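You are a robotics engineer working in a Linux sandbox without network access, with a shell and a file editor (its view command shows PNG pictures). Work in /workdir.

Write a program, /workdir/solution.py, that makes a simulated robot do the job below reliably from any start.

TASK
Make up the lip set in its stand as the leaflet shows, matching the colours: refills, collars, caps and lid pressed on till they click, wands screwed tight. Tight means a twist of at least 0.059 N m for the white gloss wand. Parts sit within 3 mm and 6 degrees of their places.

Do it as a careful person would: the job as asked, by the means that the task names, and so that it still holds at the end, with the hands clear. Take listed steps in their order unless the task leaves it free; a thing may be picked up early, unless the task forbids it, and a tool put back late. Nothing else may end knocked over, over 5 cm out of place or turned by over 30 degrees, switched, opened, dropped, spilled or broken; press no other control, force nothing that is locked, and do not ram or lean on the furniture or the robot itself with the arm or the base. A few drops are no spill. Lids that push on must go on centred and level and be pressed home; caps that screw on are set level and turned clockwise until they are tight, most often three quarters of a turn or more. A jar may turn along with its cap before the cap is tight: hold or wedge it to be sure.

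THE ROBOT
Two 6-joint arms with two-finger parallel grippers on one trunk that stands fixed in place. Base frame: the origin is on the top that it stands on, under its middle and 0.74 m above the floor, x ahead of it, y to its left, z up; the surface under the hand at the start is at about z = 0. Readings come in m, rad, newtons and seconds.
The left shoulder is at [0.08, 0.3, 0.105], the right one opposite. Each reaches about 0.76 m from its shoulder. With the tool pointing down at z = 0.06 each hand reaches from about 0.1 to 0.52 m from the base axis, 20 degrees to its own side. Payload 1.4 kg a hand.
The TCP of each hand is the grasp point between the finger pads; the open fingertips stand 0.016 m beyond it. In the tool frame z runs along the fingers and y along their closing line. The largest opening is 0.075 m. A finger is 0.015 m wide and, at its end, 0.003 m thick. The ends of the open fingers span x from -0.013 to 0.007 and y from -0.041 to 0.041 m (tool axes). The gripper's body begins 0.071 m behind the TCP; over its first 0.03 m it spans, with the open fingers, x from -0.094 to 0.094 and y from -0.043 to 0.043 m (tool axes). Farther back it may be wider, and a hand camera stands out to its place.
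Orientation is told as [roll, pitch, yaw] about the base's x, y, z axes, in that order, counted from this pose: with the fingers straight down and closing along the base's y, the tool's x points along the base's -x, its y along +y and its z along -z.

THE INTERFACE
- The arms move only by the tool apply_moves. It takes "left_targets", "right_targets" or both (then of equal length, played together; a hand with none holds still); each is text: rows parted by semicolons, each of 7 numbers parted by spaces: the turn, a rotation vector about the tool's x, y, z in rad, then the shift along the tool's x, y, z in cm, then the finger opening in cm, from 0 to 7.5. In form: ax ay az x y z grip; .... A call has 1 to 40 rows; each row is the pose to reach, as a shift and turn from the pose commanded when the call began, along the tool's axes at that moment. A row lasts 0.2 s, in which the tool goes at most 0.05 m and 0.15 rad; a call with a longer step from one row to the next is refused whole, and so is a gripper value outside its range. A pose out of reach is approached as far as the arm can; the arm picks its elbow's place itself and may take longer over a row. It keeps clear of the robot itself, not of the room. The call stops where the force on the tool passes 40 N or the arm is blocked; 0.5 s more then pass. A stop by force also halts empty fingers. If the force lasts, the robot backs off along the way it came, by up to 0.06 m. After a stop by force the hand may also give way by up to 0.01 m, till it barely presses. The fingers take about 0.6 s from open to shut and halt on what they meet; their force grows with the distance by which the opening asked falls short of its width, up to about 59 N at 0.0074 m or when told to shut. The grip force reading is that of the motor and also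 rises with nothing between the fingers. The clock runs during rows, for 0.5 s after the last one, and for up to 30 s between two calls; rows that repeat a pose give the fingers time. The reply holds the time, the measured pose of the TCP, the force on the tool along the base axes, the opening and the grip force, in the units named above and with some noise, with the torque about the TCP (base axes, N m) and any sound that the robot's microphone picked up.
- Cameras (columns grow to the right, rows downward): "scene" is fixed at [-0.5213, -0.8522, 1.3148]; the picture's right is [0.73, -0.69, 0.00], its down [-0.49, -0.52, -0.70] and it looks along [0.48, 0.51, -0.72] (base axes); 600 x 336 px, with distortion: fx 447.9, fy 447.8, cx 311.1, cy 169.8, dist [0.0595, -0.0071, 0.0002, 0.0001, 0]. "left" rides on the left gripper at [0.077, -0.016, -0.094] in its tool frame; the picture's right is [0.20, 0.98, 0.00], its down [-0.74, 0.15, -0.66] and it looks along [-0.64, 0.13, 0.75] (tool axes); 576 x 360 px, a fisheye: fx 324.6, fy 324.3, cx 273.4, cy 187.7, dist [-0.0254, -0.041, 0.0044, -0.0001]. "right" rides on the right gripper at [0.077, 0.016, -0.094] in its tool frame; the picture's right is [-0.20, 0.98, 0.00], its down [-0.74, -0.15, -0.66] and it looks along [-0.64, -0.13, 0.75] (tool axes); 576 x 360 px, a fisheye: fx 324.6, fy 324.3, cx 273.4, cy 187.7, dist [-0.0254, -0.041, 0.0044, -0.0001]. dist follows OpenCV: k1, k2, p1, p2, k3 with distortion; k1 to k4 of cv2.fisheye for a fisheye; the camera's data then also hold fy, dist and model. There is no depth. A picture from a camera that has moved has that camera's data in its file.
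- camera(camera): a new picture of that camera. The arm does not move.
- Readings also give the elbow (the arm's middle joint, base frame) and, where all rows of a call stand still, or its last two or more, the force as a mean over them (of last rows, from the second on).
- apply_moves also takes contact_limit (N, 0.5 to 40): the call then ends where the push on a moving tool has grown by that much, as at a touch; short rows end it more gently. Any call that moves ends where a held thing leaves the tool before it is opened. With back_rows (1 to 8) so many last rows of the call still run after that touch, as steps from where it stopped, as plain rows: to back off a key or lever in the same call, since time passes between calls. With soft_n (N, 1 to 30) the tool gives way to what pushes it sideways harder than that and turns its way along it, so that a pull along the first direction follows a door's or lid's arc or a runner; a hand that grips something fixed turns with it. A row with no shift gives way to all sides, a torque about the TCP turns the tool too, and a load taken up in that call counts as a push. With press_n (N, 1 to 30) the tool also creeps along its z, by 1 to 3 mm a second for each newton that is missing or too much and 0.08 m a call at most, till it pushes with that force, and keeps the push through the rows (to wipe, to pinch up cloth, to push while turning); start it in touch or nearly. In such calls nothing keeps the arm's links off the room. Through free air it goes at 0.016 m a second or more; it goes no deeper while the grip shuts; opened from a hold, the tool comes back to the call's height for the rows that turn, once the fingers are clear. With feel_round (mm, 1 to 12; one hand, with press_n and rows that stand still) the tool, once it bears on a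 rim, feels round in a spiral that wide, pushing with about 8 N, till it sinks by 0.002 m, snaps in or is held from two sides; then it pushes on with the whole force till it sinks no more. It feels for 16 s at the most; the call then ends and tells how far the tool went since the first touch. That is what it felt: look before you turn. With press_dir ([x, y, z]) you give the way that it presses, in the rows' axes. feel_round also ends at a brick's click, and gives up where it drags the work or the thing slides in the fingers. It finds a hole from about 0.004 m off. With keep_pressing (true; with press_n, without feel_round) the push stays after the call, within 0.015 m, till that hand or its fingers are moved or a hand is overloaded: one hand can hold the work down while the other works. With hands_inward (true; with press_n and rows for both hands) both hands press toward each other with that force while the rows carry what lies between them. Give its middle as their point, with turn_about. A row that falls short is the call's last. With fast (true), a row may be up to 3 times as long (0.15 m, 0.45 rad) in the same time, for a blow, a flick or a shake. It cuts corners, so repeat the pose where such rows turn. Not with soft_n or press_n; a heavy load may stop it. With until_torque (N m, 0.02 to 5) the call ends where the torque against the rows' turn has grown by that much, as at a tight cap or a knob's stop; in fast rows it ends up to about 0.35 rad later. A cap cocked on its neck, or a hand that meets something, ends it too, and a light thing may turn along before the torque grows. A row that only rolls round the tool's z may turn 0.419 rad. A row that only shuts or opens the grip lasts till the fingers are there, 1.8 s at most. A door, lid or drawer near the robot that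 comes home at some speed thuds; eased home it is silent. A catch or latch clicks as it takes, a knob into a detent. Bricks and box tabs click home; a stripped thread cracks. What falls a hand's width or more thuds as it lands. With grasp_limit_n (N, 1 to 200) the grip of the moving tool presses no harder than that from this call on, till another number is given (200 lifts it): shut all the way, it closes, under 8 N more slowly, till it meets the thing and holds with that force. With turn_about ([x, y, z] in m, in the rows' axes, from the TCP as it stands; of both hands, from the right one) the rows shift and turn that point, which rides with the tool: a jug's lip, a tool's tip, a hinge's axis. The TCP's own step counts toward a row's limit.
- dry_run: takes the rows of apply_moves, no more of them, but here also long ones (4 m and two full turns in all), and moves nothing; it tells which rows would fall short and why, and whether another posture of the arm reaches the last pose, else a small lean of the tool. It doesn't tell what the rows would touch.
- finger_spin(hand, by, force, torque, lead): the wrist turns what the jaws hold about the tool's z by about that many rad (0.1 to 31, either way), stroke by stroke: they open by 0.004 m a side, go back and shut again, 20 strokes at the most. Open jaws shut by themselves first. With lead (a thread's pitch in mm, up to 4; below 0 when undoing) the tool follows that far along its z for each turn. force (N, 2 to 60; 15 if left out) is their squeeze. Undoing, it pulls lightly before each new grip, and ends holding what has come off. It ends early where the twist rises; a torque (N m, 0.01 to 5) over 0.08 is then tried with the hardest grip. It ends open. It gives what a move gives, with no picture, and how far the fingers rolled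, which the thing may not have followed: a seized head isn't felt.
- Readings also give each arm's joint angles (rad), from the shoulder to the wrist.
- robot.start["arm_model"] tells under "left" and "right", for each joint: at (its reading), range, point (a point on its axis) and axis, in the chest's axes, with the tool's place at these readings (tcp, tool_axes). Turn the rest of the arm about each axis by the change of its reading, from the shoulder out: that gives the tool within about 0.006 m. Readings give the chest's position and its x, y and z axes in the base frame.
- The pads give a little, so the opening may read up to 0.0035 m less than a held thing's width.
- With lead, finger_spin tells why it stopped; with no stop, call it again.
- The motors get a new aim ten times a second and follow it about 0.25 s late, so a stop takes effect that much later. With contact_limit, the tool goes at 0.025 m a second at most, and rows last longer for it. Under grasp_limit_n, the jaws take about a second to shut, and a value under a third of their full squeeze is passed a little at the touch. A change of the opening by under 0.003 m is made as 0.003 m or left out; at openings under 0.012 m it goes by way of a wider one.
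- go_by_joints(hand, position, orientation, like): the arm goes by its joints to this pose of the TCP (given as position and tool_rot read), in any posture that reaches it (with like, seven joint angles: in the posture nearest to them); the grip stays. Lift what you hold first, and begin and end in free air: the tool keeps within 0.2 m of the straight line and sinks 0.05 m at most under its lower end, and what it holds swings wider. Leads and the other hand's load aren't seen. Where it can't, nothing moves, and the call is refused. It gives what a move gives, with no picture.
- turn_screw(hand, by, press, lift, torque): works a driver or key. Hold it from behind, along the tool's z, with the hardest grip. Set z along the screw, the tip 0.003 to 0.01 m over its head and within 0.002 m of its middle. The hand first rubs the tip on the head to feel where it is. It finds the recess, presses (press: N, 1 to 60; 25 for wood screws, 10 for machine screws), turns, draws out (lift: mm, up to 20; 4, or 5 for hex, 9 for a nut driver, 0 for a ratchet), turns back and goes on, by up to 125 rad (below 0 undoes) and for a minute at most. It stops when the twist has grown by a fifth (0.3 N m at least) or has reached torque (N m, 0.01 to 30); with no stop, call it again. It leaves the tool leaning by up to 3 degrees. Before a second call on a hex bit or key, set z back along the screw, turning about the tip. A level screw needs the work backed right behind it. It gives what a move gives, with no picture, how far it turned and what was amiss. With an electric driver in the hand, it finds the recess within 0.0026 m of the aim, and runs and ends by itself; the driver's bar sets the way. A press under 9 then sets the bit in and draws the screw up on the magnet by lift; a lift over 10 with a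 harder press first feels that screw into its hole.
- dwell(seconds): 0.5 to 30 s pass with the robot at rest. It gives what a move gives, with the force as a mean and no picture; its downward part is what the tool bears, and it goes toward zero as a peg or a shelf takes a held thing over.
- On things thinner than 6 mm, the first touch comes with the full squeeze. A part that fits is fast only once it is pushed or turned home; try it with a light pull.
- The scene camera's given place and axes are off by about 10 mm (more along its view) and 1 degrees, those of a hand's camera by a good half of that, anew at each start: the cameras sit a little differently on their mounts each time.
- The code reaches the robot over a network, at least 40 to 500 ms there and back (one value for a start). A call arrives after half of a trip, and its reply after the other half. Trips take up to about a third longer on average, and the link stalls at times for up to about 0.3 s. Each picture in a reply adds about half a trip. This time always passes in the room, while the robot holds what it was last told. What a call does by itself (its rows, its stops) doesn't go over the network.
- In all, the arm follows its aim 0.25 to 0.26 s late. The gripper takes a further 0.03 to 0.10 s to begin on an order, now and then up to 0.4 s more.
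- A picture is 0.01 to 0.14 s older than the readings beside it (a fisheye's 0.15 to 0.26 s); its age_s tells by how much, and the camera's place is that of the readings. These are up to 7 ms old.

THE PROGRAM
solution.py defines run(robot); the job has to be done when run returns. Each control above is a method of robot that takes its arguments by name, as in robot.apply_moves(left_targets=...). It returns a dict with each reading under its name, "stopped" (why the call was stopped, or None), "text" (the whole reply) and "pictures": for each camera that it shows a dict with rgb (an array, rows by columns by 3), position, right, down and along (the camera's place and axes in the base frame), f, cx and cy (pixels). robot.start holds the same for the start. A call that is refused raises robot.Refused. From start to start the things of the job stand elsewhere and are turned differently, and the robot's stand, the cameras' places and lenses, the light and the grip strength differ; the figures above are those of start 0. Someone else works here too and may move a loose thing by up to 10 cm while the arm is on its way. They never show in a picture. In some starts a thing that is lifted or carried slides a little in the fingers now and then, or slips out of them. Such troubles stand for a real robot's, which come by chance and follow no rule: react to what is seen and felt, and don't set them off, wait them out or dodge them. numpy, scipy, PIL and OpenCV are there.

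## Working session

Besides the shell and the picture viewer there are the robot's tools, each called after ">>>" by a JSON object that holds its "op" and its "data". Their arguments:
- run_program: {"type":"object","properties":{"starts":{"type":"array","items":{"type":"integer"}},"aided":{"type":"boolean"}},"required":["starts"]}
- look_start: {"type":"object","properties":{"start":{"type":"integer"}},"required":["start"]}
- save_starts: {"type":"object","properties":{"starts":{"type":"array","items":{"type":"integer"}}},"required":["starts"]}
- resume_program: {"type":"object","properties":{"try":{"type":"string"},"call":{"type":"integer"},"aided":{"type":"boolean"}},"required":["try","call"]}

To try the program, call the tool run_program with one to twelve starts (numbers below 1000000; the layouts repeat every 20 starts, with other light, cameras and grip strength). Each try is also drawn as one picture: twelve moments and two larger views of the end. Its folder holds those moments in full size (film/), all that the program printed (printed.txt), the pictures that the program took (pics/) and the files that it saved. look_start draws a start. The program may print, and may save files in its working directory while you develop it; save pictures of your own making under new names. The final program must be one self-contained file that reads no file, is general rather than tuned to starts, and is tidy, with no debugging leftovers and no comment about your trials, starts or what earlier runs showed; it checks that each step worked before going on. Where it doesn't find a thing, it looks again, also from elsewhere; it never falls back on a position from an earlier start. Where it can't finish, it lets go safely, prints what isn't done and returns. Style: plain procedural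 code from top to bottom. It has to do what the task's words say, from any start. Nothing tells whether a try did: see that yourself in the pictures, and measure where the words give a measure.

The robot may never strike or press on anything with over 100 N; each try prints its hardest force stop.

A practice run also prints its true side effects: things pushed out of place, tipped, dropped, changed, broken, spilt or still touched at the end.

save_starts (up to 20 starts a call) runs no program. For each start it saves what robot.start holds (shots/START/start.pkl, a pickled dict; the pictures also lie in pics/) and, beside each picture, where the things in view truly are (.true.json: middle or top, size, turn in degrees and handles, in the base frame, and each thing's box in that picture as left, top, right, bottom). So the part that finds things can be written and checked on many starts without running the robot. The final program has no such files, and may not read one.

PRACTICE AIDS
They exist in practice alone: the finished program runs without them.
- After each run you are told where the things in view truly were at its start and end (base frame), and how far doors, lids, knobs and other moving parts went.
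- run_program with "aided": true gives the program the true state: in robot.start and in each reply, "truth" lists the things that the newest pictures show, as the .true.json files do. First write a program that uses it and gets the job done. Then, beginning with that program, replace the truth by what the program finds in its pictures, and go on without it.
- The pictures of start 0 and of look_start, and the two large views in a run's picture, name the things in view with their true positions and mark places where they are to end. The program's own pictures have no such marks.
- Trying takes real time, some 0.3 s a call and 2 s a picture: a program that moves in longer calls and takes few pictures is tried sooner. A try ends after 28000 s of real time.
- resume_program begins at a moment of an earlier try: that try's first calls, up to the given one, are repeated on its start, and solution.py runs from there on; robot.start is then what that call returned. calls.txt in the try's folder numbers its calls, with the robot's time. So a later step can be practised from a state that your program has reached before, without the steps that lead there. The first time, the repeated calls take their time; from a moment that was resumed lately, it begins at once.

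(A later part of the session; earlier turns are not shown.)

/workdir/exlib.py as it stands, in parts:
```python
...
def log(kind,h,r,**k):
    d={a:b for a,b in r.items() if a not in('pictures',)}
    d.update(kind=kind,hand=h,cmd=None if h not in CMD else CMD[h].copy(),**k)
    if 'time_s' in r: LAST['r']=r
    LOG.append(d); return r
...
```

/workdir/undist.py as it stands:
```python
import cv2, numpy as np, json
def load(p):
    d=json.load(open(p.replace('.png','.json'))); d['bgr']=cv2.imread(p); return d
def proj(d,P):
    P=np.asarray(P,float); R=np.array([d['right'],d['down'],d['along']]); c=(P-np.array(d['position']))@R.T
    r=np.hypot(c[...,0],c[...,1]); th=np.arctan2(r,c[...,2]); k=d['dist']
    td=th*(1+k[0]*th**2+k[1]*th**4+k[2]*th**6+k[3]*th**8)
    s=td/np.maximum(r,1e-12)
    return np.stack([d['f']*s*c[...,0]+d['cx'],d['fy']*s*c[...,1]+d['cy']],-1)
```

View /workdir/v/a.png

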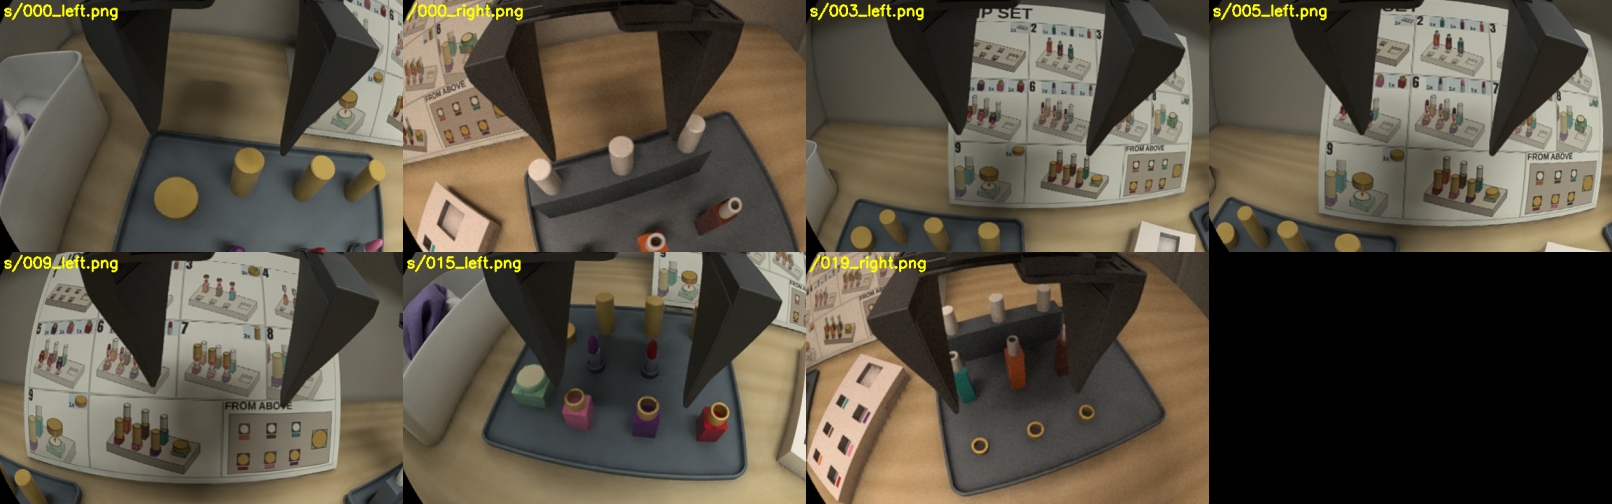

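```bash
mkdir -p /workdir/src /workdir/old && cd /workdir && mv an*.py e[1-5].py kin0.py l.txt r.txt undist.py old/ && df -h . | tail -1 && cat > src/a_base.py <<'E'
"""Makes up the lip set in its stand, in the order of the leaflet.

The hand cameras find the parts. One Kalman filter holds the places of all things together with
the errors of both arms and cameras, and every picture corrects it by the things' edges.
Lengths are in m and angles in rad, except in the tables marked mm.
"""
from itertools import permutations, product
from types import SimpleNamespace as Bag

import cv2
import numpy as np
from numpy.linalg import inv, norm
from scipy.spatial import ConvexHull
from scipy.spatial.transform import Rotation

MM = 1e-3
DEG = np.pi / 180

# ---------------------------------------------------------------- the things (mm)

# Each kind is a stack of pieces: form, two half widths (box) or two radii (round), foot, top, colour.
PIECES = {
    'stand': [('box', 110, 55, 0, 30, 'white')],
    'tube': [('box', 8.9, 8.9, 0, 60, 'own'), ('round', 6, 6, 60, 78, 'white')],
    'collar': [('round', 9, 9, 0, 10, 'gold')],
    'wand': [('round', 2, 2, 0, 44, 'white'), ('round', 9, 9, 44, 78, 'white')],
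    'case': [('box', 10.9, 10.9, 0, 30, 'own'), ('round', 8.7, 8.7, 30, 42, 'gold')],
    'refill': [('round', 6.2, 6.2, 0, 28, 'grey'), ('round', 5.3, 5.3, 28, 37, 'own'),
               ('round', 5.3, 4.7, 37, 43, 'own'), ('round', 4.7, 2.7, 43, 47.5, 'own')],
    'cap': [('round', 11.45, 11.45, 0, 53, 'gold')],
    'pot': [('box', 18.9, 18.9, 0, 22, 'own'), ('round', 16.3, 16.3, 22, 30, 'own')],
    'lid': [('round', 19.1, 19.1, 0, 14, 'gold')],
}
BORES = {'tube': 3.4, 'collar': 6.3, 'case': 6.6, 'pot': 15}
COLOURS = {'tube': ('orange', 'brown', 'teal'), 'case': ('red', 'pink', 'purple'),
           'refill': ('red', 'pink', 'purple'), 'pot': ('green',)}
# The stand's pockets by colour: middle and width; its colour marks: middle.
POCKETS = {'orange': (-82, 28, 19.2), 'brown': (-30, 28, 19.2), 'teal': (22, 28, 19.2),
           'red': (-82, -28, 23.2), 'pink': (-30, -28, 23.2), 'purple': (22, -28, 23.2),
           'green': (80, 0, 39.2)}
MARKS = list(product((-82, -30, 22), (12.5, -45.5)))
TRAY = 5 * MM

# ---------------------------------------------------------------- the robot

DOWN = np.diag([-1., 1., -1.])
AXES = (2, 1, 1, 1, 0, 2)
LINKS = np.array([[.02, 0, 0], [0, 0, .264], [.245, 0, .06], [0, 0, -.074], [0, 0, 0], [-.044, 0, -.1663]])
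LOWEST = np.array([-2.58, -1.53, -1.15, -3.106, -1.535, -2.059])
HIGHEST = np.array([2.58, 2.05, 1.483, -.035, 1.535, 2.059])
STIFFNESS = np.array([80., 80., 80., 10., 10., 10.])
# How far the aim has to lead a joint against its friction, going down and going up.
LEAD = np.array([[-.006, -.024, -.018, -.016, -.015, -.018], [.007, .018, .013, .015, .015, .018]])
PLAY = np.array([3.7, 1.5, 1.5, 2.2, 2.2, 1.2]) * 1e-3
# The filter's entries for one arm.
FOOT, MOUNT, JOINTS, DRIFT = slice(0, 6), slice(6, 12), slice(12, 36), slice(30, 36)
DRIFT_SPREAD = .007
ARM_SPREAD = np.r_[.008, .008, .002, [.003] * 3, [.007] * 3, [.006] * 3,
                   [.028] * 6, [.015] * 6, PLAY * .5, [DRIFT_SPREAD] * 6]

world = Bag()


class Setback(Exception):
    """A step did not work."""


# ---------------------------------------------------------------- geometry

def about(axis, angle):
    rot, i, j = np.eye(3), (axis + 1) % 3, (axis + 2) % 3
    rot[i, i] = rot[j, j] = np.cos(angle)
    rot[j, i], rot[i, j] = np.sin(angle), -np.sin(angle)
    return rot


def pose(at=(0, 0, 0), rot=np.eye(3)):
    out = np.eye(4)
    out[:3, :3], out[:3, 3] = rot, at
    return out


def upright(at, yaw):
    return pose(at, about(2, yaw))


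def raised(frame, height):
    return pose((0, 0, height)) @ frame


def twist(six):
    return pose(six[3:], Rotation.from_rotvec(six[:3]).as_matrix())


def untwist(frame):
    return np.r_[Rotation.from_matrix(frame[:3, :3]).as_rotvec(), frame[:3, 3]]


def skew(v):
    return np.array([[0, -v[2], v[1]], [v[2], 0, -v[0]], [-v[1], v[0], 0]])


def adjoint(frame):
    out = np.zeros((6, 6))
    out[:3, :3] = out[3:, 3:] = frame[:3, :3]
    out[3:, :3] = skew(frame[:3, 3]) @ frame[:3, :3]
    return out


def mapped(frame, points):
    return np.asarray(points) @ frame[:3, :3].T + frame[:3, 3]


def yaw_of(frame):
    return np.arctan2(-frame[0, 1], frame[1, 1])


def lean_of(frame):
    return np.arccos(min(1., frame[2, 2]))


def wrapped(angle, period=2 * np.pi):
    return (angle + period / 2) % period - period / 2


def hull(points):
    return np.unique(np.round(ConvexHull(points).equations, 7), axis=0)


def hides(planes, eye, points, margin):
    """Which points a convex solid, grown by margin, hides from the eye."""
    along = (points - eye) @ planes[:, :3].T
    cut = (margin - planes[:, :3] @ eye - planes[:, 3]) / np.where(along == 0, 1e-12, along)
    enter = np.where(along < 0, cut, -np.inf).max(1)
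    leave = np.where(along >= 0, cut, np.inf).min(1)
    return (enter < leave) & (enter < 1) & (leave > 0)


# ---------------------------------------------------------------- kinematics

def chain(arm, q):
    """The tool's pose and the joints' screw axes."""
    rot, at, screws = np.eye(3), arm.shoulder, []
    for axis, link, angle in zip(AXES, LINKS, q):
        screws.append(np.r_[rot[:, axis], skew(at) @ rot[:, axis]])
        rot = rot @ about(axis, angle)
        at = at + rot @ link
    return pose(at, rot @ DOWN), np.array(screws).T


def solve_joints(arm, tool):
    rot = tool[:3, :3] @ DOWN
    wrist = tool[:3, 3] - rot @ LINKS[5] - arm.shoulder
    swing = np.arctan2(wrist[1], wrist[0])
    rest = about(2, -swing) @ rot
    pitch = np.arctan2(rest[0, 2], rest[2, 2])
    out = np.hypot(wrist[0], wrist[1]) - LINKS[0, 0] - LINKS[3, 2] * np.sin(pitch)
    up = wrist[2] - LINKS[3, 2] * np.cos(pitch)
    upper, fore, span = LINKS[1, 2], norm(LINKS[2]), np.hypot(out, up)
    bend = np.arccos(np.clip((upper ** 2 + span ** 2 - fore ** 2) / (2 * upper * span), -1, 1))
    shoulder = np.pi / 2 - np.arctan2(up, out) - bend
    slope = np.arctan2(up - upper * np.cos(shoulder), out - upper * np.sin(shoulder))
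    elbow = np.arctan2(LINKS[2, 2], LINKS[2, 0]) - slope - shoulder
    return np.array([swing, shoulder, elbow, pitch - shoulder - elbow,
                     -np.arcsin(rest[1, 2]), np.arctan2(rest[1, 0], rest[1, 1])])


def joint_room(q):
    return min((q - LOWEST).min(), (HIGHEST - q).min())


def joint_errors(arm, q):
    """Maps the filter's offsets, gains, plays and drifts to the errors of the joints."""
    return np.hstack([np.eye(6), np.diag(q - [0, .3, 0, -.5, 0, 0]), -np.diag(arm.side_of_play), np.eye(6)])


def footing(arm):
    return pose(arm.shoulder) @ twist(world.x[arm.slots][FOOT]) @ pose(-arm.shoulder)


def true_joints(arm, q):
    return q + joint_errors(arm, q) @ world.x[arm.slots][JOINTS]


def tool_of(arm):
    """Where the tool truly is."""
    return footing(arm) @ chain(arm, true_joints(arm, arm.q))[0]


def joints_for(arm, tool):
    """The joint readings at which the tool is truly at this pose."""
    q = solve_joints(arm, inv(footing(arm)) @ tool)
    return 2 * q - true_joints(arm, q)


def levers(arm, point):
    """How a point that rides with the tool moves with each joint."""
    screws = chain(arm, true_joints(arm, arm.q))[1]
    return screws[3:] - skew(point) @ screws[:3]


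def mount_of(arm):
    return arm.mount @ twist(world.x[arm.slots][MOUNT])


def camera_of(arm):
    return tool_of(arm) @ mount_of(arm)


# ---------------------------------------------------------------- the filter's state

def new_slots(spread):
    count = len(world.x)
    world.x = np.r_[world.x, np.zeros(len(spread))]
    world.cov = np.pad(world.cov, (0, len(spread)))
    world.cov[count:, count:] = np.diag(np.square(spread))
    return slice(count, len(world.x))


def new_arm(name, side):
    mount = twist(np.array({'left': [-.5993, -.4882, 1.3037, .077, -.016, -.094],
                            'right': [-.5148, -.6328, 1.6899, .077, .016, -.094]}[name]))
    arm = Bag(kind='arm', name=name, side=side, shoulder=np.array([.06, .3 * side, .105]), mount=mount,
              slots=new_slots(ARM_SPREAD), lead=LEAD.copy(), side_of_play=np.zeros(6),
              q=None, aim=None, gap=.075, opening=.075, held=None)
    world.x[arm.slots][24:30] = PLAY
    return arm


def new_thing(kind, colour, place, spread):
    thing = Bag(kind=kind, colour=colour, slots=new_slots(np.zeros(6)), done=False, sunk_to=0., support=1.)
    attach(thing, None, place, spread)
    world.things.append(thing)
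    return thing


def label(thing):
    return f'{thing.colour} {thing.kind}'


def place_of(thing):
    if thing is None:
        return np.eye(4)
    if thing.kind == 'arm':
        return tool_of(thing)
    return place_of(thing.parent) @ local_of(thing)


def local_of(thing):
    return thing.local @ twist(world.x[thing.slots])


def attach(thing, parent, local, spread, pivot=None):
    """Lets a thing ride on a parent (None is the table), forgetting what was known of its place."""
    thing.parent, thing.local = parent, local
    world.x[thing.slots] = 0
    world.cov[thing.slots] = 0
    world.cov[:, thing.slots] = 0
    loosen(thing, spread, pivot)


def loosen(thing, spread, pivot=None):
    """Adds doubt to a thing's place: turns about and shifts along the axes of pivot (in its parent's frame)."""
    to_own = np.eye(6) if pivot is None else adjoint(inv(local_of(thing)) @ pivot)
    world.cov[thing.slots, thing.slots] += to_own @ np.diag(np.square(spread)) @ to_own.T


def rides_on(thing, other):
    while thing is not None and thing is not other:
        thing = getattr(thing, 'parent', None)
    return thing is other


def motion_of(thing):
    """How a thing or tool moves in the room (as a twist) with each of the filter's entries."""
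    if thing is None:
        return np.zeros((6, len(world.x)))
    if thing.kind == 'arm':
        out = motion_of(None)
        out[:, thing.slots][:, FOOT] = adjoint(pose(thing.shoulder))
        out[:, thing.slots][:, JOINTS] = chain(thing, true_joints(thing, thing.q))[1] @ joint_errors(thing, thing.q)
        return out
    out = motion_of(thing.parent)
    out[:, thing.slots] += adjoint(place_of(thing))
    return out


def motion_in_view(arm, things):
    """How each thing moves before the arm's camera with each of the filter's entries."""
    camera = camera_of(arm)
    own = motion_of(arm)
    own[:, arm.slots][:, MOUNT] += adjoint(camera)
    return [adjoint(inv(camera)) @ (motion_of(thing) - own) for thing in things]
E
cat > src/b_move.py <<'E'


# ---------------------------------------------------------------- moving

def unsettle(arm, spread):
    world.cov[arm.slots, arm.slots][DRIFT, DRIFT] += np.diag(np.square(spread * np.ones(6)))


def read(reply):
    """Takes in the readings of both arms. What is known of an arm's errors fades as it moves."""
    world.reply = reply
    for arm in world.arms:
        roll, pitch, yaw = reply[f'{arm.name}_tool_rot']
        arm.reading = pose(reply[f'{arm.name}_position'], about(2, yaw) @ about(1, pitch) @ about(0, roll) @ DOWN)
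        q = solve_joints(arm, arm.reading)
        moved = np.zeros(6) if arm.q is None else q - arm.q
        arm.q, arm.gap = q, reply[f'{arm.name}_finger_gap']
        keep = np.exp(-norm(moved) / 2)
        fade = np.ones(len(world.x))
        fade[arm.slots][DRIFT] = keep
        world.x *= fade
        world.cov *= np.outer(fade, fade)
        unsettle(arm, np.hypot(DRIFT_SPREAD * np.sqrt(1 - keep ** 2) * (norm(moved) > .01),
                               np.minimum(.3 * abs(moved), .0012)))
    return reply


def send(arm, aims, **options):
    """Plays joint aims as rows, adding rows where a step would be too long."""
    start, rows = inv(arm.commanded), []
    for aim in aims:
        step = untwist(inv(chain(arm, arm.aim)[0]) @ chain(arm, aim)[0])
        count = int(max(norm(step[:3]) / .13, norm(step[3:]) / .04)) + 1
        rows += list(np.linspace(arm.aim, aim, count + 1)[1:])
        arm.aim = aim.copy()
    for first in range(0, len(rows), 40):
        tools = [chain(arm, np.clip(q, LOWEST + .002, HIGHEST - .002))[0] for q in rows[first:first + 40]]
        text = ';'.join(' '.join(f'{v:.5f}' for v in np.r_[untwist(start @ tool) * [1, 1, 1, 100, 100, 100],
                                                          arm.opening * 100]) for tool in tools)
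        reply = read(world.robot.apply_moves(**{f'{arm.name}_targets': text}, **options))
        world.heard += reply['text'].count('click')
        arm.commanded, start = tools[-1], inv(tools[-1])
        if reply['stopped']:
            arm.commanded, arm.aim = arm.reading, arm.q.copy()
            unsettle(arm, .003)
            break
    return reply


def resting_aim(arm, q=None):
    """The aim that pulls no joint either way."""
    return (arm.q if q is None else q) + arm.lead.mean(0)


def follow(arm, path, least=.002):
    """Goes through joint readings, each aim leading by the joint's friction; shorter moves are left out."""
    aims, last, way = [], arm.q.copy(), np.zeros(6)
    for q in path:
        moving = abs(q - last) > least
        way = np.where(moving, np.sign(q - last), way)
        last = np.where(moving, q, last)
        aims.append(last + np.choose(way.astype(int) + 1, [arm.lead[0], arm.lead.mean(0), arm.lead[1]]))
    reply = send(arm, aims + aims[-1:] * 2 + [resting_aim(arm, last)])
    arm.side_of_play = np.where(way != 0, way, arm.side_of_play)
    if reply['stopped']:
        raise Setback(f'the {arm.name} arm was stopped: {reply["stopped"]}')
    for j in np.flatnonzero(way):
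        row = int(way[j] > 0)
        learnt = arm.lead[row, j] + .4 * np.clip(last[j] - arm.q[j], -.008, .008)
        arm.lead[row, j] = np.clip(learnt, LEAD[row, j] - .015, LEAD[row, j] + .015)


def line(start, end, step=.02):
    """Poses along a straight line."""
    turn = Rotation.from_matrix(end[:3, :3] @ start[:3, :3].T).as_rotvec()
    shift = end[:3, 3] - start[:3, 3]
    count = int(max(norm(shift) / step, norm(turn) / .12)) + 1
    return [pose(start[:3, 3] + shift * k, Rotation.from_rotvec(turn * k).as_matrix() @ start[:3, :3])
            for k in np.arange(1, count + 1) / count]


def glide(arm, tool, step=.02):
    follow(arm, [joints_for(arm, each) for each in line(tool_of(arm), tool, step)])


def reach(arm, tool, within=1.2 * MM, step=.02):
    """Glides to a pose and corrects until the tool is there."""
    for _ in range(4):
        miss = untwist(inv(tool_of(arm)) @ tool)
        if norm(miss[3:]) < within and norm(miss[:3]) < within * 10:
            break
        glide(arm, tool, step)


def set_fingers(arm, opening, **options):
    arm.opening = opening
    return send(arm, [arm.aim] * 2, **options)


def hand_pose(at, yaw, tilt):
    """The tool at a point, its fingers leaning by tilt away from its camera."""
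    return pose(at, about(2, yaw) @ about(1, -tilt) @ DOWN)


def bearing(arm, at):
    return np.arctan2(at[1] - arm.shoulder[1], at[0] - arm.shoulder[0])


def tilt_of(tool):
    return np.arctan2(tool[2, 0], -tool[2, 2])


def reachable_pose(arm, at, yaw, tilt):
    """The hand's pose with at least this tilt that the arm can take."""
    while tilt < 70 * DEG and joint_room(joints_for(arm, hand_pose(at, yaw, tilt))) < .05:
        tilt += 2 * DEG
    return hand_pose(at, yaw, tilt)


def travel(arm, goal, height):
    """Goes up to a height, across and down to the goal."""
    start = tool_of(arm)
    ends = []
    for tool in (start, goal):
        out = tool[:3, 3] - arm.shoulder
        ends.append(np.array([bearing(arm, tool[:3, 3]), np.hypot(out[0], out[1]), tool[2, 3],
                              wrapped(yaw_of(tool) - bearing(arm, tool[:3, 3])), tilt_of(tool)]))
    tops = [np.where(np.arange(5) == 2, np.maximum(end, height), end) for end in ends]
    path = []
    for a, b, step in ((ends[0], tops[0], .025), (tops[0], tops[1], .035), (tops[1], ends[1], .025)):
        count = int(max(norm((b - a)[:3] * [a[1], 1, 1]) / step, abs(b - a)[3:].max() / .12) + .9)
        for swing, out, z, yaw, tilt in np.linspace(a, b, count + 1)[1:]:
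            at = np.r_[arm.shoulder[:2] + out * np.array([np.cos(swing), np.sin(swing)]), z]
            path.append(joints_for(arm, reachable_pose(arm, at, swing + yaw, tilt)))
        path += path[-1:]
    follow(arm, path[:-2] + [joints_for(arm, goal)])
E
cat > src/c_see.py <<'E'


# ---------------------------------------------------------------- shapes as the camera sees them

def dots(a, b, spacing):
    """Points along a straight edge, with its direction."""
    a, b = np.array(a, float), np.array(b, float)
    count = max(2, round(norm(b - a) / spacing))
    share = .5 + .92 * ((np.arange(count)[:, None] + .5) / count - .5)
    return np.hstack([(a + (b - a) * share) * MM, np.tile((b - a) / norm(b - a), (count, 1))])


def corners(x, y, half_x, half_y, z):
    return [(x + i * half_x, y + j * half_y, z) for i, j in ((-1, -1), (1, -1), (1, 1), (-1, 1))]


def outline(points, spacing):
    return np.vstack([dots(a, b, spacing) for a, b in zip(points, points[1:] + points[:1])])


def ring(radius, z):
    angle = np.linspace(0, 2 * np.pi, int(12 + 1.5 * radius), endpoint=False)
    cos, sin = np.cos(angle), np.sin(angle)
    return np.c_[radius * cos * MM, radius * sin * MM, np.full_like(cos, z * MM), -sin, cos, 0 * cos]


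def fixed_edges(kind):
    edges, pieces = [], PIECES[kind]
    for i, (form, a, b, foot, top, _) in enumerate(pieces):
        if form == 'box':
            spacing = 6 if kind == 'stand' else 3.5
            low, high = corners(0, 0, a, b, foot), corners(0, 0, a, b, top)
            edges.append(outline(high, spacing))
            if kind != 'stand':
                edges += [outline(low, spacing)] + [dots(p, q, 4) for p, q in zip(low, high)]
        else:
            if i == 0 or pieces[i - 1][2] != a:
                edges.append(ring(a, foot))
            if kind != 'refill' or i == 0:
                edges.append(ring(b, top))
    if kind in BORES:
        edges.append(ring(BORES[kind], pieces[-1][4]))
    if kind == 'stand':
        edges += [outline(corners(x, y, 9, 3, 30), 4) for x, y in MARKS]
    return np.vstack(edges)


def solids(kind):
    out = []
    for form, a, b, foot, top, _ in PIECES[kind]:
        if form == 'box':
            out.append(hull(np.array(corners(0, 0, a, b, foot) + corners(0, 0, a, b, top)) * MM))
        else:
            angle = np.arange(20) * np.pi / 10
            out.append(hull([np.array([r * np.cos(t), r * np.sin(t), z]) * MM
                             for t in angle for r, z in ((a, foot), (b, top))]))
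    return out


EDGES = {kind: fixed_edges(kind) for kind in PIECES}
SOLIDS = {kind: solids(kind) for kind in PIECES}
RIMS = {colour: outline(corners(x, y, width / 2, width / 2, 30), 3.5) for colour, (x, y, width) in POCKETS.items()}

# A finger's outline (mm): x, distance from its pad's plane, z. First the one on the camera's side.
FINGERS = np.array([[[3.6, .1, 16.2], [5.4, 2.3, 14.7], [5.3, 7.2, -12.6], [5.2, 24.6, -54.3],
                     [5.4, 24.5, -60.7], [-10.4, -.1, 14], [-54.1, 1, -46.6]],
                    [[4, .3, 15.8], [5.6, 2.4, 14.8], [5.7, 7.1, -12.4], [5.8, 22.5, -49.5],
                     [4.4, 23.9, -60.7], [-8.3, .3, 15.3], [-54.5, .6, -46.2]]])
FINGER_SOLIDS = [
    [[4, 0, 16.2], [5.5, 2.4, 15], [-9.4, 0, 15], [-9.4, 1.5, 14], [5.5, 0, -12.6], [5.5, 7.2, -12.6], [-29.5, 0, -12.6]],
    [[5.5, 0, -12.6], [5.5, 7.2, -12.6], [-29.5, 0, -12.6], [5.5, 24.6, -54], [5.5, 0, -75], [5.5, 24.6, -75],
     [-54.5, 0, -46.5], [-75, 0, -75], [-75, 20, -75]],
    [[-58, 0, -43], [-96, 0, -54], [-96, 24, -54], [-96, 0, -75], [-96, 24, -75], [-58, 0, -75]]]


def on_finger(points, sign, gap):
    return np.array(points, float) * [1, sign, 1] + [0, sign * gap / MM / 2, 0]


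def finger_edges(arm):
    edges = []
    for finger, sign in zip(FINGERS, (-arm.side, arm.side)):
        p = on_finger(finger, sign, arm.gap)
        edges += [dots(p[a], p[b], spacing) for a, b, spacing in ((1, 2, 3), (2, 3, 3), (3, 4, 3), (5, 6, 5), (0, 5, 4))]
    return np.vstack(edges)


def gripper_solids(arm):
    plate = [np.array(p) * MM for p in product((-96, 7), (-45, 45), (-64, -200))]
    return [hull(on_finger(piece, sign, arm.gap) * MM) for piece in FINGER_SOLIDS for sign in (-1, 1)] + [hull(plate)]


def edges_of(kind, eye):
    """Edge points and directions in a thing's own frame, with the outlines of round pieces as seen from eye."""
    edges, toward, away = [EDGES[kind]], np.arctan2(eye[1], eye[0]), np.hypot(eye[0], eye[1]) / MM
    for form, a, b, foot, top, _ in PIECES[kind]:
        if form == 'round':
            aside = np.arccos(np.clip((a + (b - a) / (top - foot) * (eye[2] / MM - foot)) / max(away, 1e-6), -1, 1))
            for t in (toward + aside, toward - aside):
                cos, sin = np.cos(t), np.sin(t)
                edges.append(dots((a * cos, a * sin, foot), (b * cos, b * sin, top), 2.5))
    if kind == 'stand':
        filled = [t.colour for t in world.things if t.parent is not None and t.parent.kind == 'stand']
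        edges += [rim for colour, rim in RIMS.items() if colour not in filled]
    return np.vstack(edges)


# ---------------------------------------------------------------- pictures

def take_picture(arm, shot=None):
    shot = shot or world.robot.camera(camera=arm.name)['pictures'][arm.name]
    rgb = cv2.GaussianBlur(shot['rgb'].astype(np.float32), (0, 0), .6)
    smooth = cv2.GaussianBlur(np.sqrt(rgb + 10), (0, 0), .8)
    du, dv = (cv2.Sobel(smooth, cv2.CV_32F, *order, ksize=3) for order in ((1, 0), (0, 1)))
    uu, uv, vv = (cv2.transform(a * b, np.ones((1, 3))) for a, b in ((du, du), (du, dv), (dv, dv)))
    scale = max(.5, 3 * float(np.sqrt(np.median((uu + vv)[::4, ::4]))))
    across = [np.sqrt(np.maximum(uu * np.float32(np.cos(t) ** 2) + uv * np.float32(np.sin(2 * t))
                                 + vv * np.float32(np.sin(t) ** 2), 0)) for t in np.arange(8) * np.pi / 8]
    sharp = [np.maximum(across[k] - across[k - 4], 0) for k in range(8)]
    sharp = [m / (m + 2 * scale) for m in sharp]
    wide = [cv2.GaussianBlur(m, (0, 0), 2) for m in sharp]
    grain = float(np.median(norm(rgb[::3, 2::3] - rgb[::3, :-2:3], axis=2)))
    return Bag(arm=arm, rgb=rgb, sharp=np.array(sharp), wide=np.array(wide), grain=max(grain, 1.5),
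               focal=np.array([shot['f'], shot['fy']]), centre=np.array([shot['cx'], shot['cy']]),
               dist=np.array(shot['dist']), size=np.array(rgb.shape[1::-1]))


def project(pic, points):
    off = np.maximum(np.hypot(points[..., 0], points[..., 1]), 1e-12)
    angle = np.minimum(np.arctan2(off, points[..., 2]), 1.3)
    bent = angle * (1 + angle ** 2 * np.polyval(pic.dist[::-1], angle ** 2))
    return points[..., :2] * (bent / off)[..., None] * pic.focal + pic.centre


def in_picture(pic, pixels, border=5):
    return (((pixels > border) & (pixels < pic.size - 1 - border)).all(-1)
            & (norm(pixels - pic.centre, axis=-1) < .94 * pic.focal[0]))


def sample(image, pixels):
    flat = pixels.astype(np.float32).reshape(len(pixels), -1, 2)
    out = cv2.remap(image, flat, None, cv2.INTER_LINEAR, borderMode=cv2.BORDER_REPLICATE)
    return out.reshape(pixels.shape[:-1] + image.shape[2:])


def screens(arm):
    """All that may hide something from the arm's camera: owner, frame (from the camera's), solids, bounding ball."""
    camera = camera_of(arm)
    out = [(None, mount_of(arm), gripper_solids(arm), None)]
    for thing in world.things:
        frame, top = inv(place_of(thing)) @ camera, PIECES[thing.kind][-1][4] * MM
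        radius = np.hypot(top / 2, 1.42 * max(piece[1] for piece in PIECES[thing.kind]) * MM) + 2 * MM
        out.append((thing, frame, SOLIDS[thing.kind], (mapped(inv(frame), (0, 0, top / 2)), radius)))
    return out


def in_sight(points, owner, blockers):
    """Which of a thing's points (camera frame) nothing hides."""
    clear = np.ones(len(points), bool)
    rays = points / norm(points, axis=1, keepdims=True)
    for thing, frame, pieces, ball in blockers:
        near = clear if ball is None else clear & (ball[0] @ ball[0] - (rays @ ball[0]) ** 2 < ball[1] ** 2)
        if near.any():
            margin = -.25 * MM if thing is owner else .8 * MM
            own = mapped(frame, points[near])
            clear[near] = ~np.any([hides(planes, frame[:3, 3], own, margin) for planes in pieces], axis=0)
    return clear


def seen_edges(pic, thing, blockers):
    """The edges of a thing that should show in the picture, in its own frame."""
    if thing.kind == 'arm':
        return finger_edges(thing)
    frame = inv(camera_of(pic.arm)) @ place_of(thing)
    edges = edges_of(thing.kind, inv(frame)[:3, 3])
    edges = edges[edges[:, 2] >= thing.sunk_to - 1e-6]
    edges = edges[in_picture(pic, project(pic, mapped(frame, edges[:, :3])))]
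    return edges[in_sight(mapped(frame, edges[:, :3]), thing, blockers)]


def drawn(pic, thing, edges):
    """Pixels and normals of edge points, and how the pixels move with the thing's twist before the camera."""
    frame = inv(camera_of(pic.arm)) @ place_of(thing)
    points = mapped(frame, edges[:, :3])
    pixels = project(pic, points)
    shift = np.stack([project(pic, points + step) - pixels for step in np.eye(3) * 1e-6], 2) / 1e-6
    along = np.einsum('nij,nj->ni', shift, edges[:, 3:] @ frame[:3, :3].T)
    normals = along[:, ::-1] * [1, -1] / np.maximum(norm(along, axis=1, keepdims=True), 1e-9)
    return pixels, normals, np.concatenate([np.cross(points[:, None], shift), shift], 2)


def find_edges(pic, pixels, normals, reach_px):
    """How far along its normal each point's edge lies, and a weight for its contrast."""
    steps = np.arange(-reach_px - 1.5, reach_px + 1.6, .5)
    centres = pixels[:, None] + normals[:, None] * steps[:, None]
    aside = normals[:, None, ::-1] * [1, -1]
    profile = sum(sample(pic.rgb, centres + k * aside) for k in (-1.5, 0, 1.5)) / 3
    slope = norm(profile[:, 3:] - profile[:, :-3], axis=2)
    steps = (steps[3:] + steps[:-3]) / 2
    peak = (slope[:, 1:-1] >= slope[:, :-2]) & (slope[:, 1:-1] > slope[:, 2:])
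    merit = peak * np.sqrt(slope[:, 1:-1]) * np.exp(-(steps[1:-1] / reach_px) ** 2)
    best, rows = merit.argmax(1) + 1, np.arange(len(pixels))
    before, top, after = (slope[rows, best + k] for k in (-1, 0, 1))
    offset = steps[best] + .25 * (before - after) / np.minimum(before - 2 * top + after, -1e-6)
    weight = np.clip((top - 1.2 * pic.grain) / (3 * pic.grain), 0, 1) * (merit.max(1) > 0) * in_picture(pic, pixels, 2)
    return np.where(weight > 0, offset, 0), weight


# ---------------------------------------------------------------- fitting the state to a picture

def edge_score(maps, pixels, normals):
    """Mean edge strength under sets of edge points (the last axis but one)."""
    facing = np.round(np.arctan2(normals[..., 1], normals[..., 0]) * 8 / np.pi).astype(int) % 8
    u = np.clip(pixels[..., 0] + .5, 0, maps.shape[2] - 1).astype(np.int32)
    v = np.clip(pixels[..., 1] + .5, 0, maps.shape[1] - 1).astype(np.int32)
    return maps[facing, v, u].mean(-1)


def search(pic, group, root, rounds):
    """Tries out the ways in which the picture of a group is most in doubt, and moves the state to the best.

    root is a square root of the state's covariance; what is left of it is returned.
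    """
    for _ in range(rounds):
        moves = motion_in_view(pic.arm, [thing for thing, _ in group])
        parts = [drawn(pic, thing, edges) for thing, edges in group]
        thin = slice(None, None, sum(len(edges) for _, edges in group) // 160 + 1)
        pixels, normals = (np.vstack([part[k] for part in parts])[thin] for k in (0, 1))
        flow = np.concatenate([part[2] @ (move @ root) for part, move in zip(parts, moves)])[thin]
        _, sizes, ways = np.linalg.svd(np.einsum('ni,nis->ns', normals, flow), full_matrices=False)
        sizes, ways = sizes[:3] / np.sqrt(len(pixels)), ways[:3]
        if sizes[0] < .6:
            break
        step = max(.9, np.prod(6.4 * np.maximum(sizes, .3)) ** (1 / 3) / 24)
        ticks = [np.arange(-int(3.2 * size / step), int(3.2 * size / step) + 1) * step / max(size, 1e-9) for size in sizes]
        tries = np.stack(np.meshgrid(*ticks), -1).reshape(-1, 3).astype(np.float32)
        shifts = (tries @ (flow @ ways.T).reshape(-1, 3).T.astype(np.float32)).reshape(len(tries), -1, 2)
        score = edge_score(pic.wide if sizes[0] > 2 else pic.sharp, pixels.astype(np.float32) + shifts, normals)
        best = tries[(score * (1 - .012 * (tries ** 2).sum(1))).argmax()]
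        world.x = world.x + root @ (best @ ways)
        root = root - (root @ ways.T) * (1 - np.minimum(1, max(step, .25 * sizes[0]) * .55 / np.maximum(sizes, 1e-9))) @ ways
    return root


def square_root(cov):
    values, vectors = np.linalg.eigh(cov)
    kept = values > 1e-14
    return vectors[:, kept] * np.sqrt(values[kept])


def refine(pic, group, prior, root, reach_px):
    """One pass of the filter's update from the edges near the drawn ones. Returns the covariance after it."""
    moves = motion_in_view(pic.arm, [thing for thing, _ in group])
    found = []
    for (thing, edges), move in zip(group, moves):
        pixels, normals, flow = drawn(pic, thing, edges)
        found.append((thing, np.einsum('ni,nis->ns', normals, flow), move, normals, *find_edges(pic, pixels, normals, reach_px)))
    start = world.x
    for _ in range(3):
        grip, pull = np.eye(root.shape[1]), 0
        for thing, slopes, move, normals, offset, weight in found:
            left = offset - slopes @ (move @ (world.x - start))
            thing.support = np.mean((abs(left) < .9) * np.minimum(1, 2 * weight))
            trust = weight / (1 + (left / (.3 * reach_px)) ** 2) ** 2 / .4 ** 2
            # All edges of one thing share a small bias, so their mean is not trusted without limit.
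            both = np.c_[slopes, normals, offset + slopes @ (move @ (start - prior))]
            sums = both.T @ (both * trust[:, None])
            sums -= sums[:, 6:8] @ np.linalg.solve(sums[6:8, 6:8] + np.eye(2) / .12 ** 2, sums[6:8])
            lever = move @ root
            grip = grip + lever.T @ sums[:6, :6] @ lever
            pull = pull + lever.T @ sums[:6, 8]
        world.x = prior + root @ np.linalg.solve(grip, pull)
    return root @ np.linalg.solve(grip, root.T)


def visible_group(pic, things):
    blockers = screens(pic.arm)
    group = [(thing, seen_edges(pic, thing, blockers)) for thing in things]
    return [(thing, edges) for thing, edges in group if len(edges) >= 14]


def fit(pic, things):
    """Corrects the state by a picture. Returns the things that showed and those that should have but did not."""
    prior, root, missing = world.x.copy(), square_root(world.cov), []
    group = visible_group(pic, things)
    standing = [each for each in group if not rides_on(each[0], pic.arm)]
    rest = search(pic, standing, root, 3) if standing else root
    for each in sorted(group, key=lambda each: -len(each[1])):
        rest = search(pic, [each], rest, 2)
    cov, group = world.cov, visible_group(pic, things)
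    for reach_px in (3, 2, 2, 1.5):
        if not group:
            world.x = prior
            return [], missing
        cov = refine(pic, group, prior, root, reach_px)
        if reach_px == 2:
            missing += [thing for thing, _ in group if thing.kind != 'arm' and thing.support < .35]
            group = [each for each in group if not among(each[0], missing)]
    world.cov = cov
    return [thing for thing, _ in group], missing


def among(thing, things):
    return any(thing is other for other in things)


def look(arm):
    pic = take_picture(arm)
    other_hands = [a for a in world.arms if a is not arm]
    pic.shown, pic.missing = fit(pic, [t for t in world.things if not any(rides_on(t, a) for a in other_hands)])
    return pic


def wake(robot):
    """Sets up the state, takes command of both arms and finds how their cameras sit from the fingers' outlines."""
    world.__dict__.update(robot=robot, x=np.zeros(0), cov=np.zeros((0, 0)), things=[], fixtures=[], heard=0)
    world.arms = [new_arm('left', 1), new_arm('right', -1)]
    read(robot.start)
    for arm in world.arms:
        fit(take_picture(arm, robot.start['pictures'][arm.name]), [arm])
E
cat > t1.py <<'E'
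import pickle,time,sys
exec(''.join(open(f'src/{n}.py').read() for n in ['a_base','b_move','c_see']))
V,CF=pickle.load(open('fingers.pkl','rb'))
np.set_printoptions(precision=2,suppress=True,linewidth=200)
for s in range(20):
    t=time.time(); wake(Bag(start=pickle.load(open(f'shots/{s}/start.pkl','rb'))))
    for k,a in enumerate(world.arms):
        X=mount_of(a); c=CF[2*s+k]; print(s,a.name,(X[:3,3]-a.mount[:3,3]-c[3:])*1e3,(Rotation.from_matrix(X[:3,:3]@a.mount[:3,:3].T).as_rotvec()-c[:3])*1e3,'%.2f'%a.support,np.sqrt(np.diag(world.cov)[a.slots][MOUNT])*1e3,'%.2f'%(time.time()-t))
E
python t1.py
```

```text
/dev/vda        252G  1.7G   80G   2% /
0 left [-0.09 -0.02  0.56] [-0.55 -2.25 -0.19] 0.97 [1.47 3.31 1.71 0.49 0.16 0.13] 0.12
0 right [-0.59  1.41  0.67] [4.18 0.08 9.96] 0.95 [1.68 3.48 1.75 0.54 0.19 0.15] 0.12
1 left [ 0.05 -0.02  0.11] [-0.73 -0.26  0.1 ] 0.99 [1.55 3.12 1.52 0.45 0.17 0.13] 0.10
1 right [0.06 0.25 0.08] [ 1.14 -0.88  1.37] 0.97 [1.54 3.57 1.59 0.5  0.15 0.14] 0.10
2 left [ 0.34  0.   -0.19] [-0.01 -1.03  0.72] 0.92 [1.61 3.81 1.91 0.59 0.19 0.19] 0.10
2 right [ 0.16  0.49 -0.12] [ 2.02 -0.06  2.85] 0.97 [1.53 3.4  1.61 0.5  0.17 0.13] 0.10
3 left [ 0.04 -0.06  0.25] [-0.59 -1.52 -0.23] 0.98 [1.43 2.88 1.58 0.42 0.14 0.12] 0.10
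3 right [-0.07 -0.04  0.26] [ 0.44 -0.05 -0.4 ] 1.00 [1.65 3.2  1.71 0.48 0.17 0.14] 0.10
4 left [-0.09 -0.01  0.31] [-0.38 -0.21 -0.24] 0.99 [1.45 3.07 1.49 0.43 0.14 0.12] 0.10
4 right [-0.21  1.07  0.46] [ 3.58 -1.49  7.69] 0.95 [1.63 3.38 1.81 0.49 0.17 0.15] 0.10
5 left [0.02 0.01 0.07] [-0.43  0.2   0.24] 0.98 [1.58 3.27 1.72 0.49 0.17 0.14] 0.10
5 right [ 0.32 -0.88 -0.1 ] [-1.43 -0.32 -6.74] 0.88 [1.85 3.5  2.1  0.55 0.22 0.18] 0.10
6 left [ 0.04 -0.17  0.11] [-0.8  -0.47 -1.02] 0.93 [1.56 3.61 1.64 0.53 0.17 0.15] 0.10
6 right [-0.04  0.51  0.  ] [1.75 0.67 3.44] 0.95 [1.77 3.28 1.85 0.5  0.2  0.15] 0.10
7 left [ 0.01 -0.34  0.02] [-0.92 -0.01 -2.38] 0.98 [1.48 3.09 1.53 0.44 0.15 0.13] 0.10
7 right [ 0.26 -0.23  0.06] [ 0.24 -1.2  -2.08] 0.97 [1.58 3.37 1.77 0.53 0.19 0.14] 0.10
8 left [0.17 0.15 0.09] [ 0.38 -1.28  1.25] 0.97 [1.53 3.31 1.71 0.48 0.16 0.14] 0.10
8 right [ 0.34 -0.86  0.02] [-2.32 -0.96 -6.44] 0.90 [1.44 3.48 1.66 0.5  0.15 0.14] 0.10
9 left [ 0.05 -0.16  0.11] [-0.53 -0.89 -0.97] 0.89 [1.69 3.64 2.06 0.55 0.18 0.19] 0.10
9 right [-0.03  0.23  0.1 ] [0.89 0.09 1.42] 0.86 [1.63 4.08 2.04 0.61 0.18 0.16] 0.10
10 left [ 0.15 -0.02 -0.13] [-0.05  0.07  0.11] 0.93 [1.59 3.46 1.69 0.53 0.18 0.15] 0.10
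10 right [ 0.24  0.19 -0.04] [ 1.   -1.52  0.79] 0.90 [1.55 3.17 1.75 0.48 0.16 0.14] 0.10
11 left [0.04 0.17 0.13] [0.29 0.18 1.37] 0.99 [1.37 3.63 1.55 0.52 0.15 0.12] 0.10
11 right [-0.02  0.35  0.33] [ 1.81 -1.06  2.17] 0.98 [1.42 3.63 1.58 0.51 0.15 0.17] 0.10
12 left [ 0.26  0.24 -0.04] [ 0.23 -0.98  2.15] 0.98 [1.48 3.46 1.62 0.51 0.17 0.13] 0.10
12 right [ 0.2  -0.13  0.03] [ 0.06 -0.81 -1.29] 0.86 [1.73 3.39 2.17 0.53 0.19 0.16] 0.10
13 left [0.19 0.18 0.05] [ 0.03 -0.85  1.51] 0.97 [1.73 2.99 1.69 0.48 0.21 0.17] 0.10
13 right [0.01 0.43 0.  ] [ 1.21 -0.18  3.08] 0.96 [1.64 3.33 1.67 0.5  0.19 0.14] 0.10
14 left [ 0.23  0.02 -0.02] [-0.37 -0.68  0.56] 1.00 [1.53 3.18 1.74 0.49 0.17 0.14] 0.10
14 right [ 0.22 -0.31 -0.02] [-0.1  -0.86 -2.62] 0.96 [1.29 3.25 1.47 0.43 0.13 0.11] 0.10
15 left [0.17 0.49 0.24] [ 1.01 -1.52  3.68] 0.89 [1.57 4.05 2.16 0.6  0.17 0.19] 0.10
15 right [-0.05  0.22  0.28] [ 0.95 -0.72  1.4 ] 0.94 [1.56 3.96 1.77 0.58 0.17 0.18] 0.10
16 left [-0.03 -0.11  0.15] [-0.6  -0.28 -0.65] 0.96 [1.61 3.27 1.65 0.48 0.17 0.17] 0.10
16 right [-0.09  0.49  0.26] [ 2.01 -0.54  3.08] 0.97 [1.65 3.83 1.75 0.59 0.19 0.15] 0.10
17 left [-0.1  -0.97 -0.15] [-2.84  0.94 -6.21] 0.96 [1.68 3.65 1.78 0.56 0.2  0.15] 0.10
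17 right [ 0.18 -0.23 -0.14] [-0.44  0.27 -1.99] 1.00 [1.46 3.12 1.55 0.45 0.15 0.12] 0.10
18 left [0.39 0.67 0.02] [ 1.63 -1.62  5.25] 0.92 [1.68 3.5  1.75 0.52 0.19 0.2 ] 0.10
18 right [-0.12  0.53  0.39] [ 2.29 -1.17  3.57] 0.94 [1.6  3.36 1.8  0.49 0.17 0.15] 0.10
19 left [ 0.1  -0.09  0.28] [-0.94 -1.97 -0.22] 0.96 [1.68 3.15 1.77 0.5  0.2  0.15] 0.10
19 right [-0.11  0.32  0.23] [ 1.63 -0.24  2.27] 0.98 [1.37 3.27 1.44 0.44 0.13 0.11] 0.10
```

```bash
cd /workdir && cat > src/dev.py <<'E'


# ---- development harness
import pickle, time, sys, traceback
np.set_printoptions(precision=2, suppress=True, linewidth=200)
CALLS = []
LOGF = []
def note(*a):
    s = ' '.join(('%.2f' % x) if isinstance(x, float) else str(x) for x in a)
    LOGF.append('[%d %.0fs] ' % (len(CALLS) + getattr(world, 'call0', 0), getattr(world, 'reply', {}).get('time_s', 0)) + s)
    if getattr(world, 'echo', False): print(LOGF[-1])
class Recorder:
    def __init__(s, robot, keep=False): s.robot, s.start, s.Refused, s.keep = robot, robot.start, robot.Refused, keep
    def __getattr__(s, name):
        def call(**k):
            r = getattr(s.robot, name)(**k)
            q = dict(r)
            if not s.keep and q.get('pictures'): q['pictures'] = {n: {a: b for a, b in p.items() if a != 'rgb'} for n, p in q['pictures'].items()}
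            CALLS.append((name, k, q)); return r
        return call
def dump():
    pickle.dump((world.robot.start, CALLS), open('calls.pkl', 'wb')); open('log.txt', 'w').write('\n'.join(LOGF) + '\n')
E
cat > src/d_tmp.py <<'E'

def take_command(arm):
    tool = reachable_pose(arm, arm.reading[:3, 3] + [0, 0, .02], yaw_of(arm.reading), 0)
    roll_pitch_yaw = Rotation.from_matrix(tool[:3, :3] @ DOWN).as_euler('xyz')
    read(world.robot.go_by_joints(hand=arm.name, position=tool[:3, 3].tolist(), orientation=roll_pitch_yaw.tolist()))
    arm.commanded, arm.aim = tool, solve_joints(arm, tool)

def lookout(arm, out, inward, z=.19):
    swing = -arm.side * inward * DEG
    return reachable_pose(arm, np.r_[arm.shoulder[:2] + out * np.array([np.cos(swing), np.sin(swing)]), z], swing, 0)
E
cat > e6.py <<'E'
VIEWS=[(.30,-10),(.19,-10),(.19,30),(.29,25),(.33,50),(.21,55),(.25,0)]
def run(robot):
    try:
        wake(Recorder(robot,True))
        for arm in world.arms: take_command(arm); travel(arm,lookout(arm,.3,-10),.19)
        for arm in world.arms:
            for out,inward in VIEWS:
                travel(arm,lookout(arm,out,inward),.19); take_picture(arm)
    finally: dump()
E
cat src/a_base.py src/b_move.py src/c_see.py src/d_tmp.py src/dev.py e6.py > solution.py
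```

```text
(no output)
```

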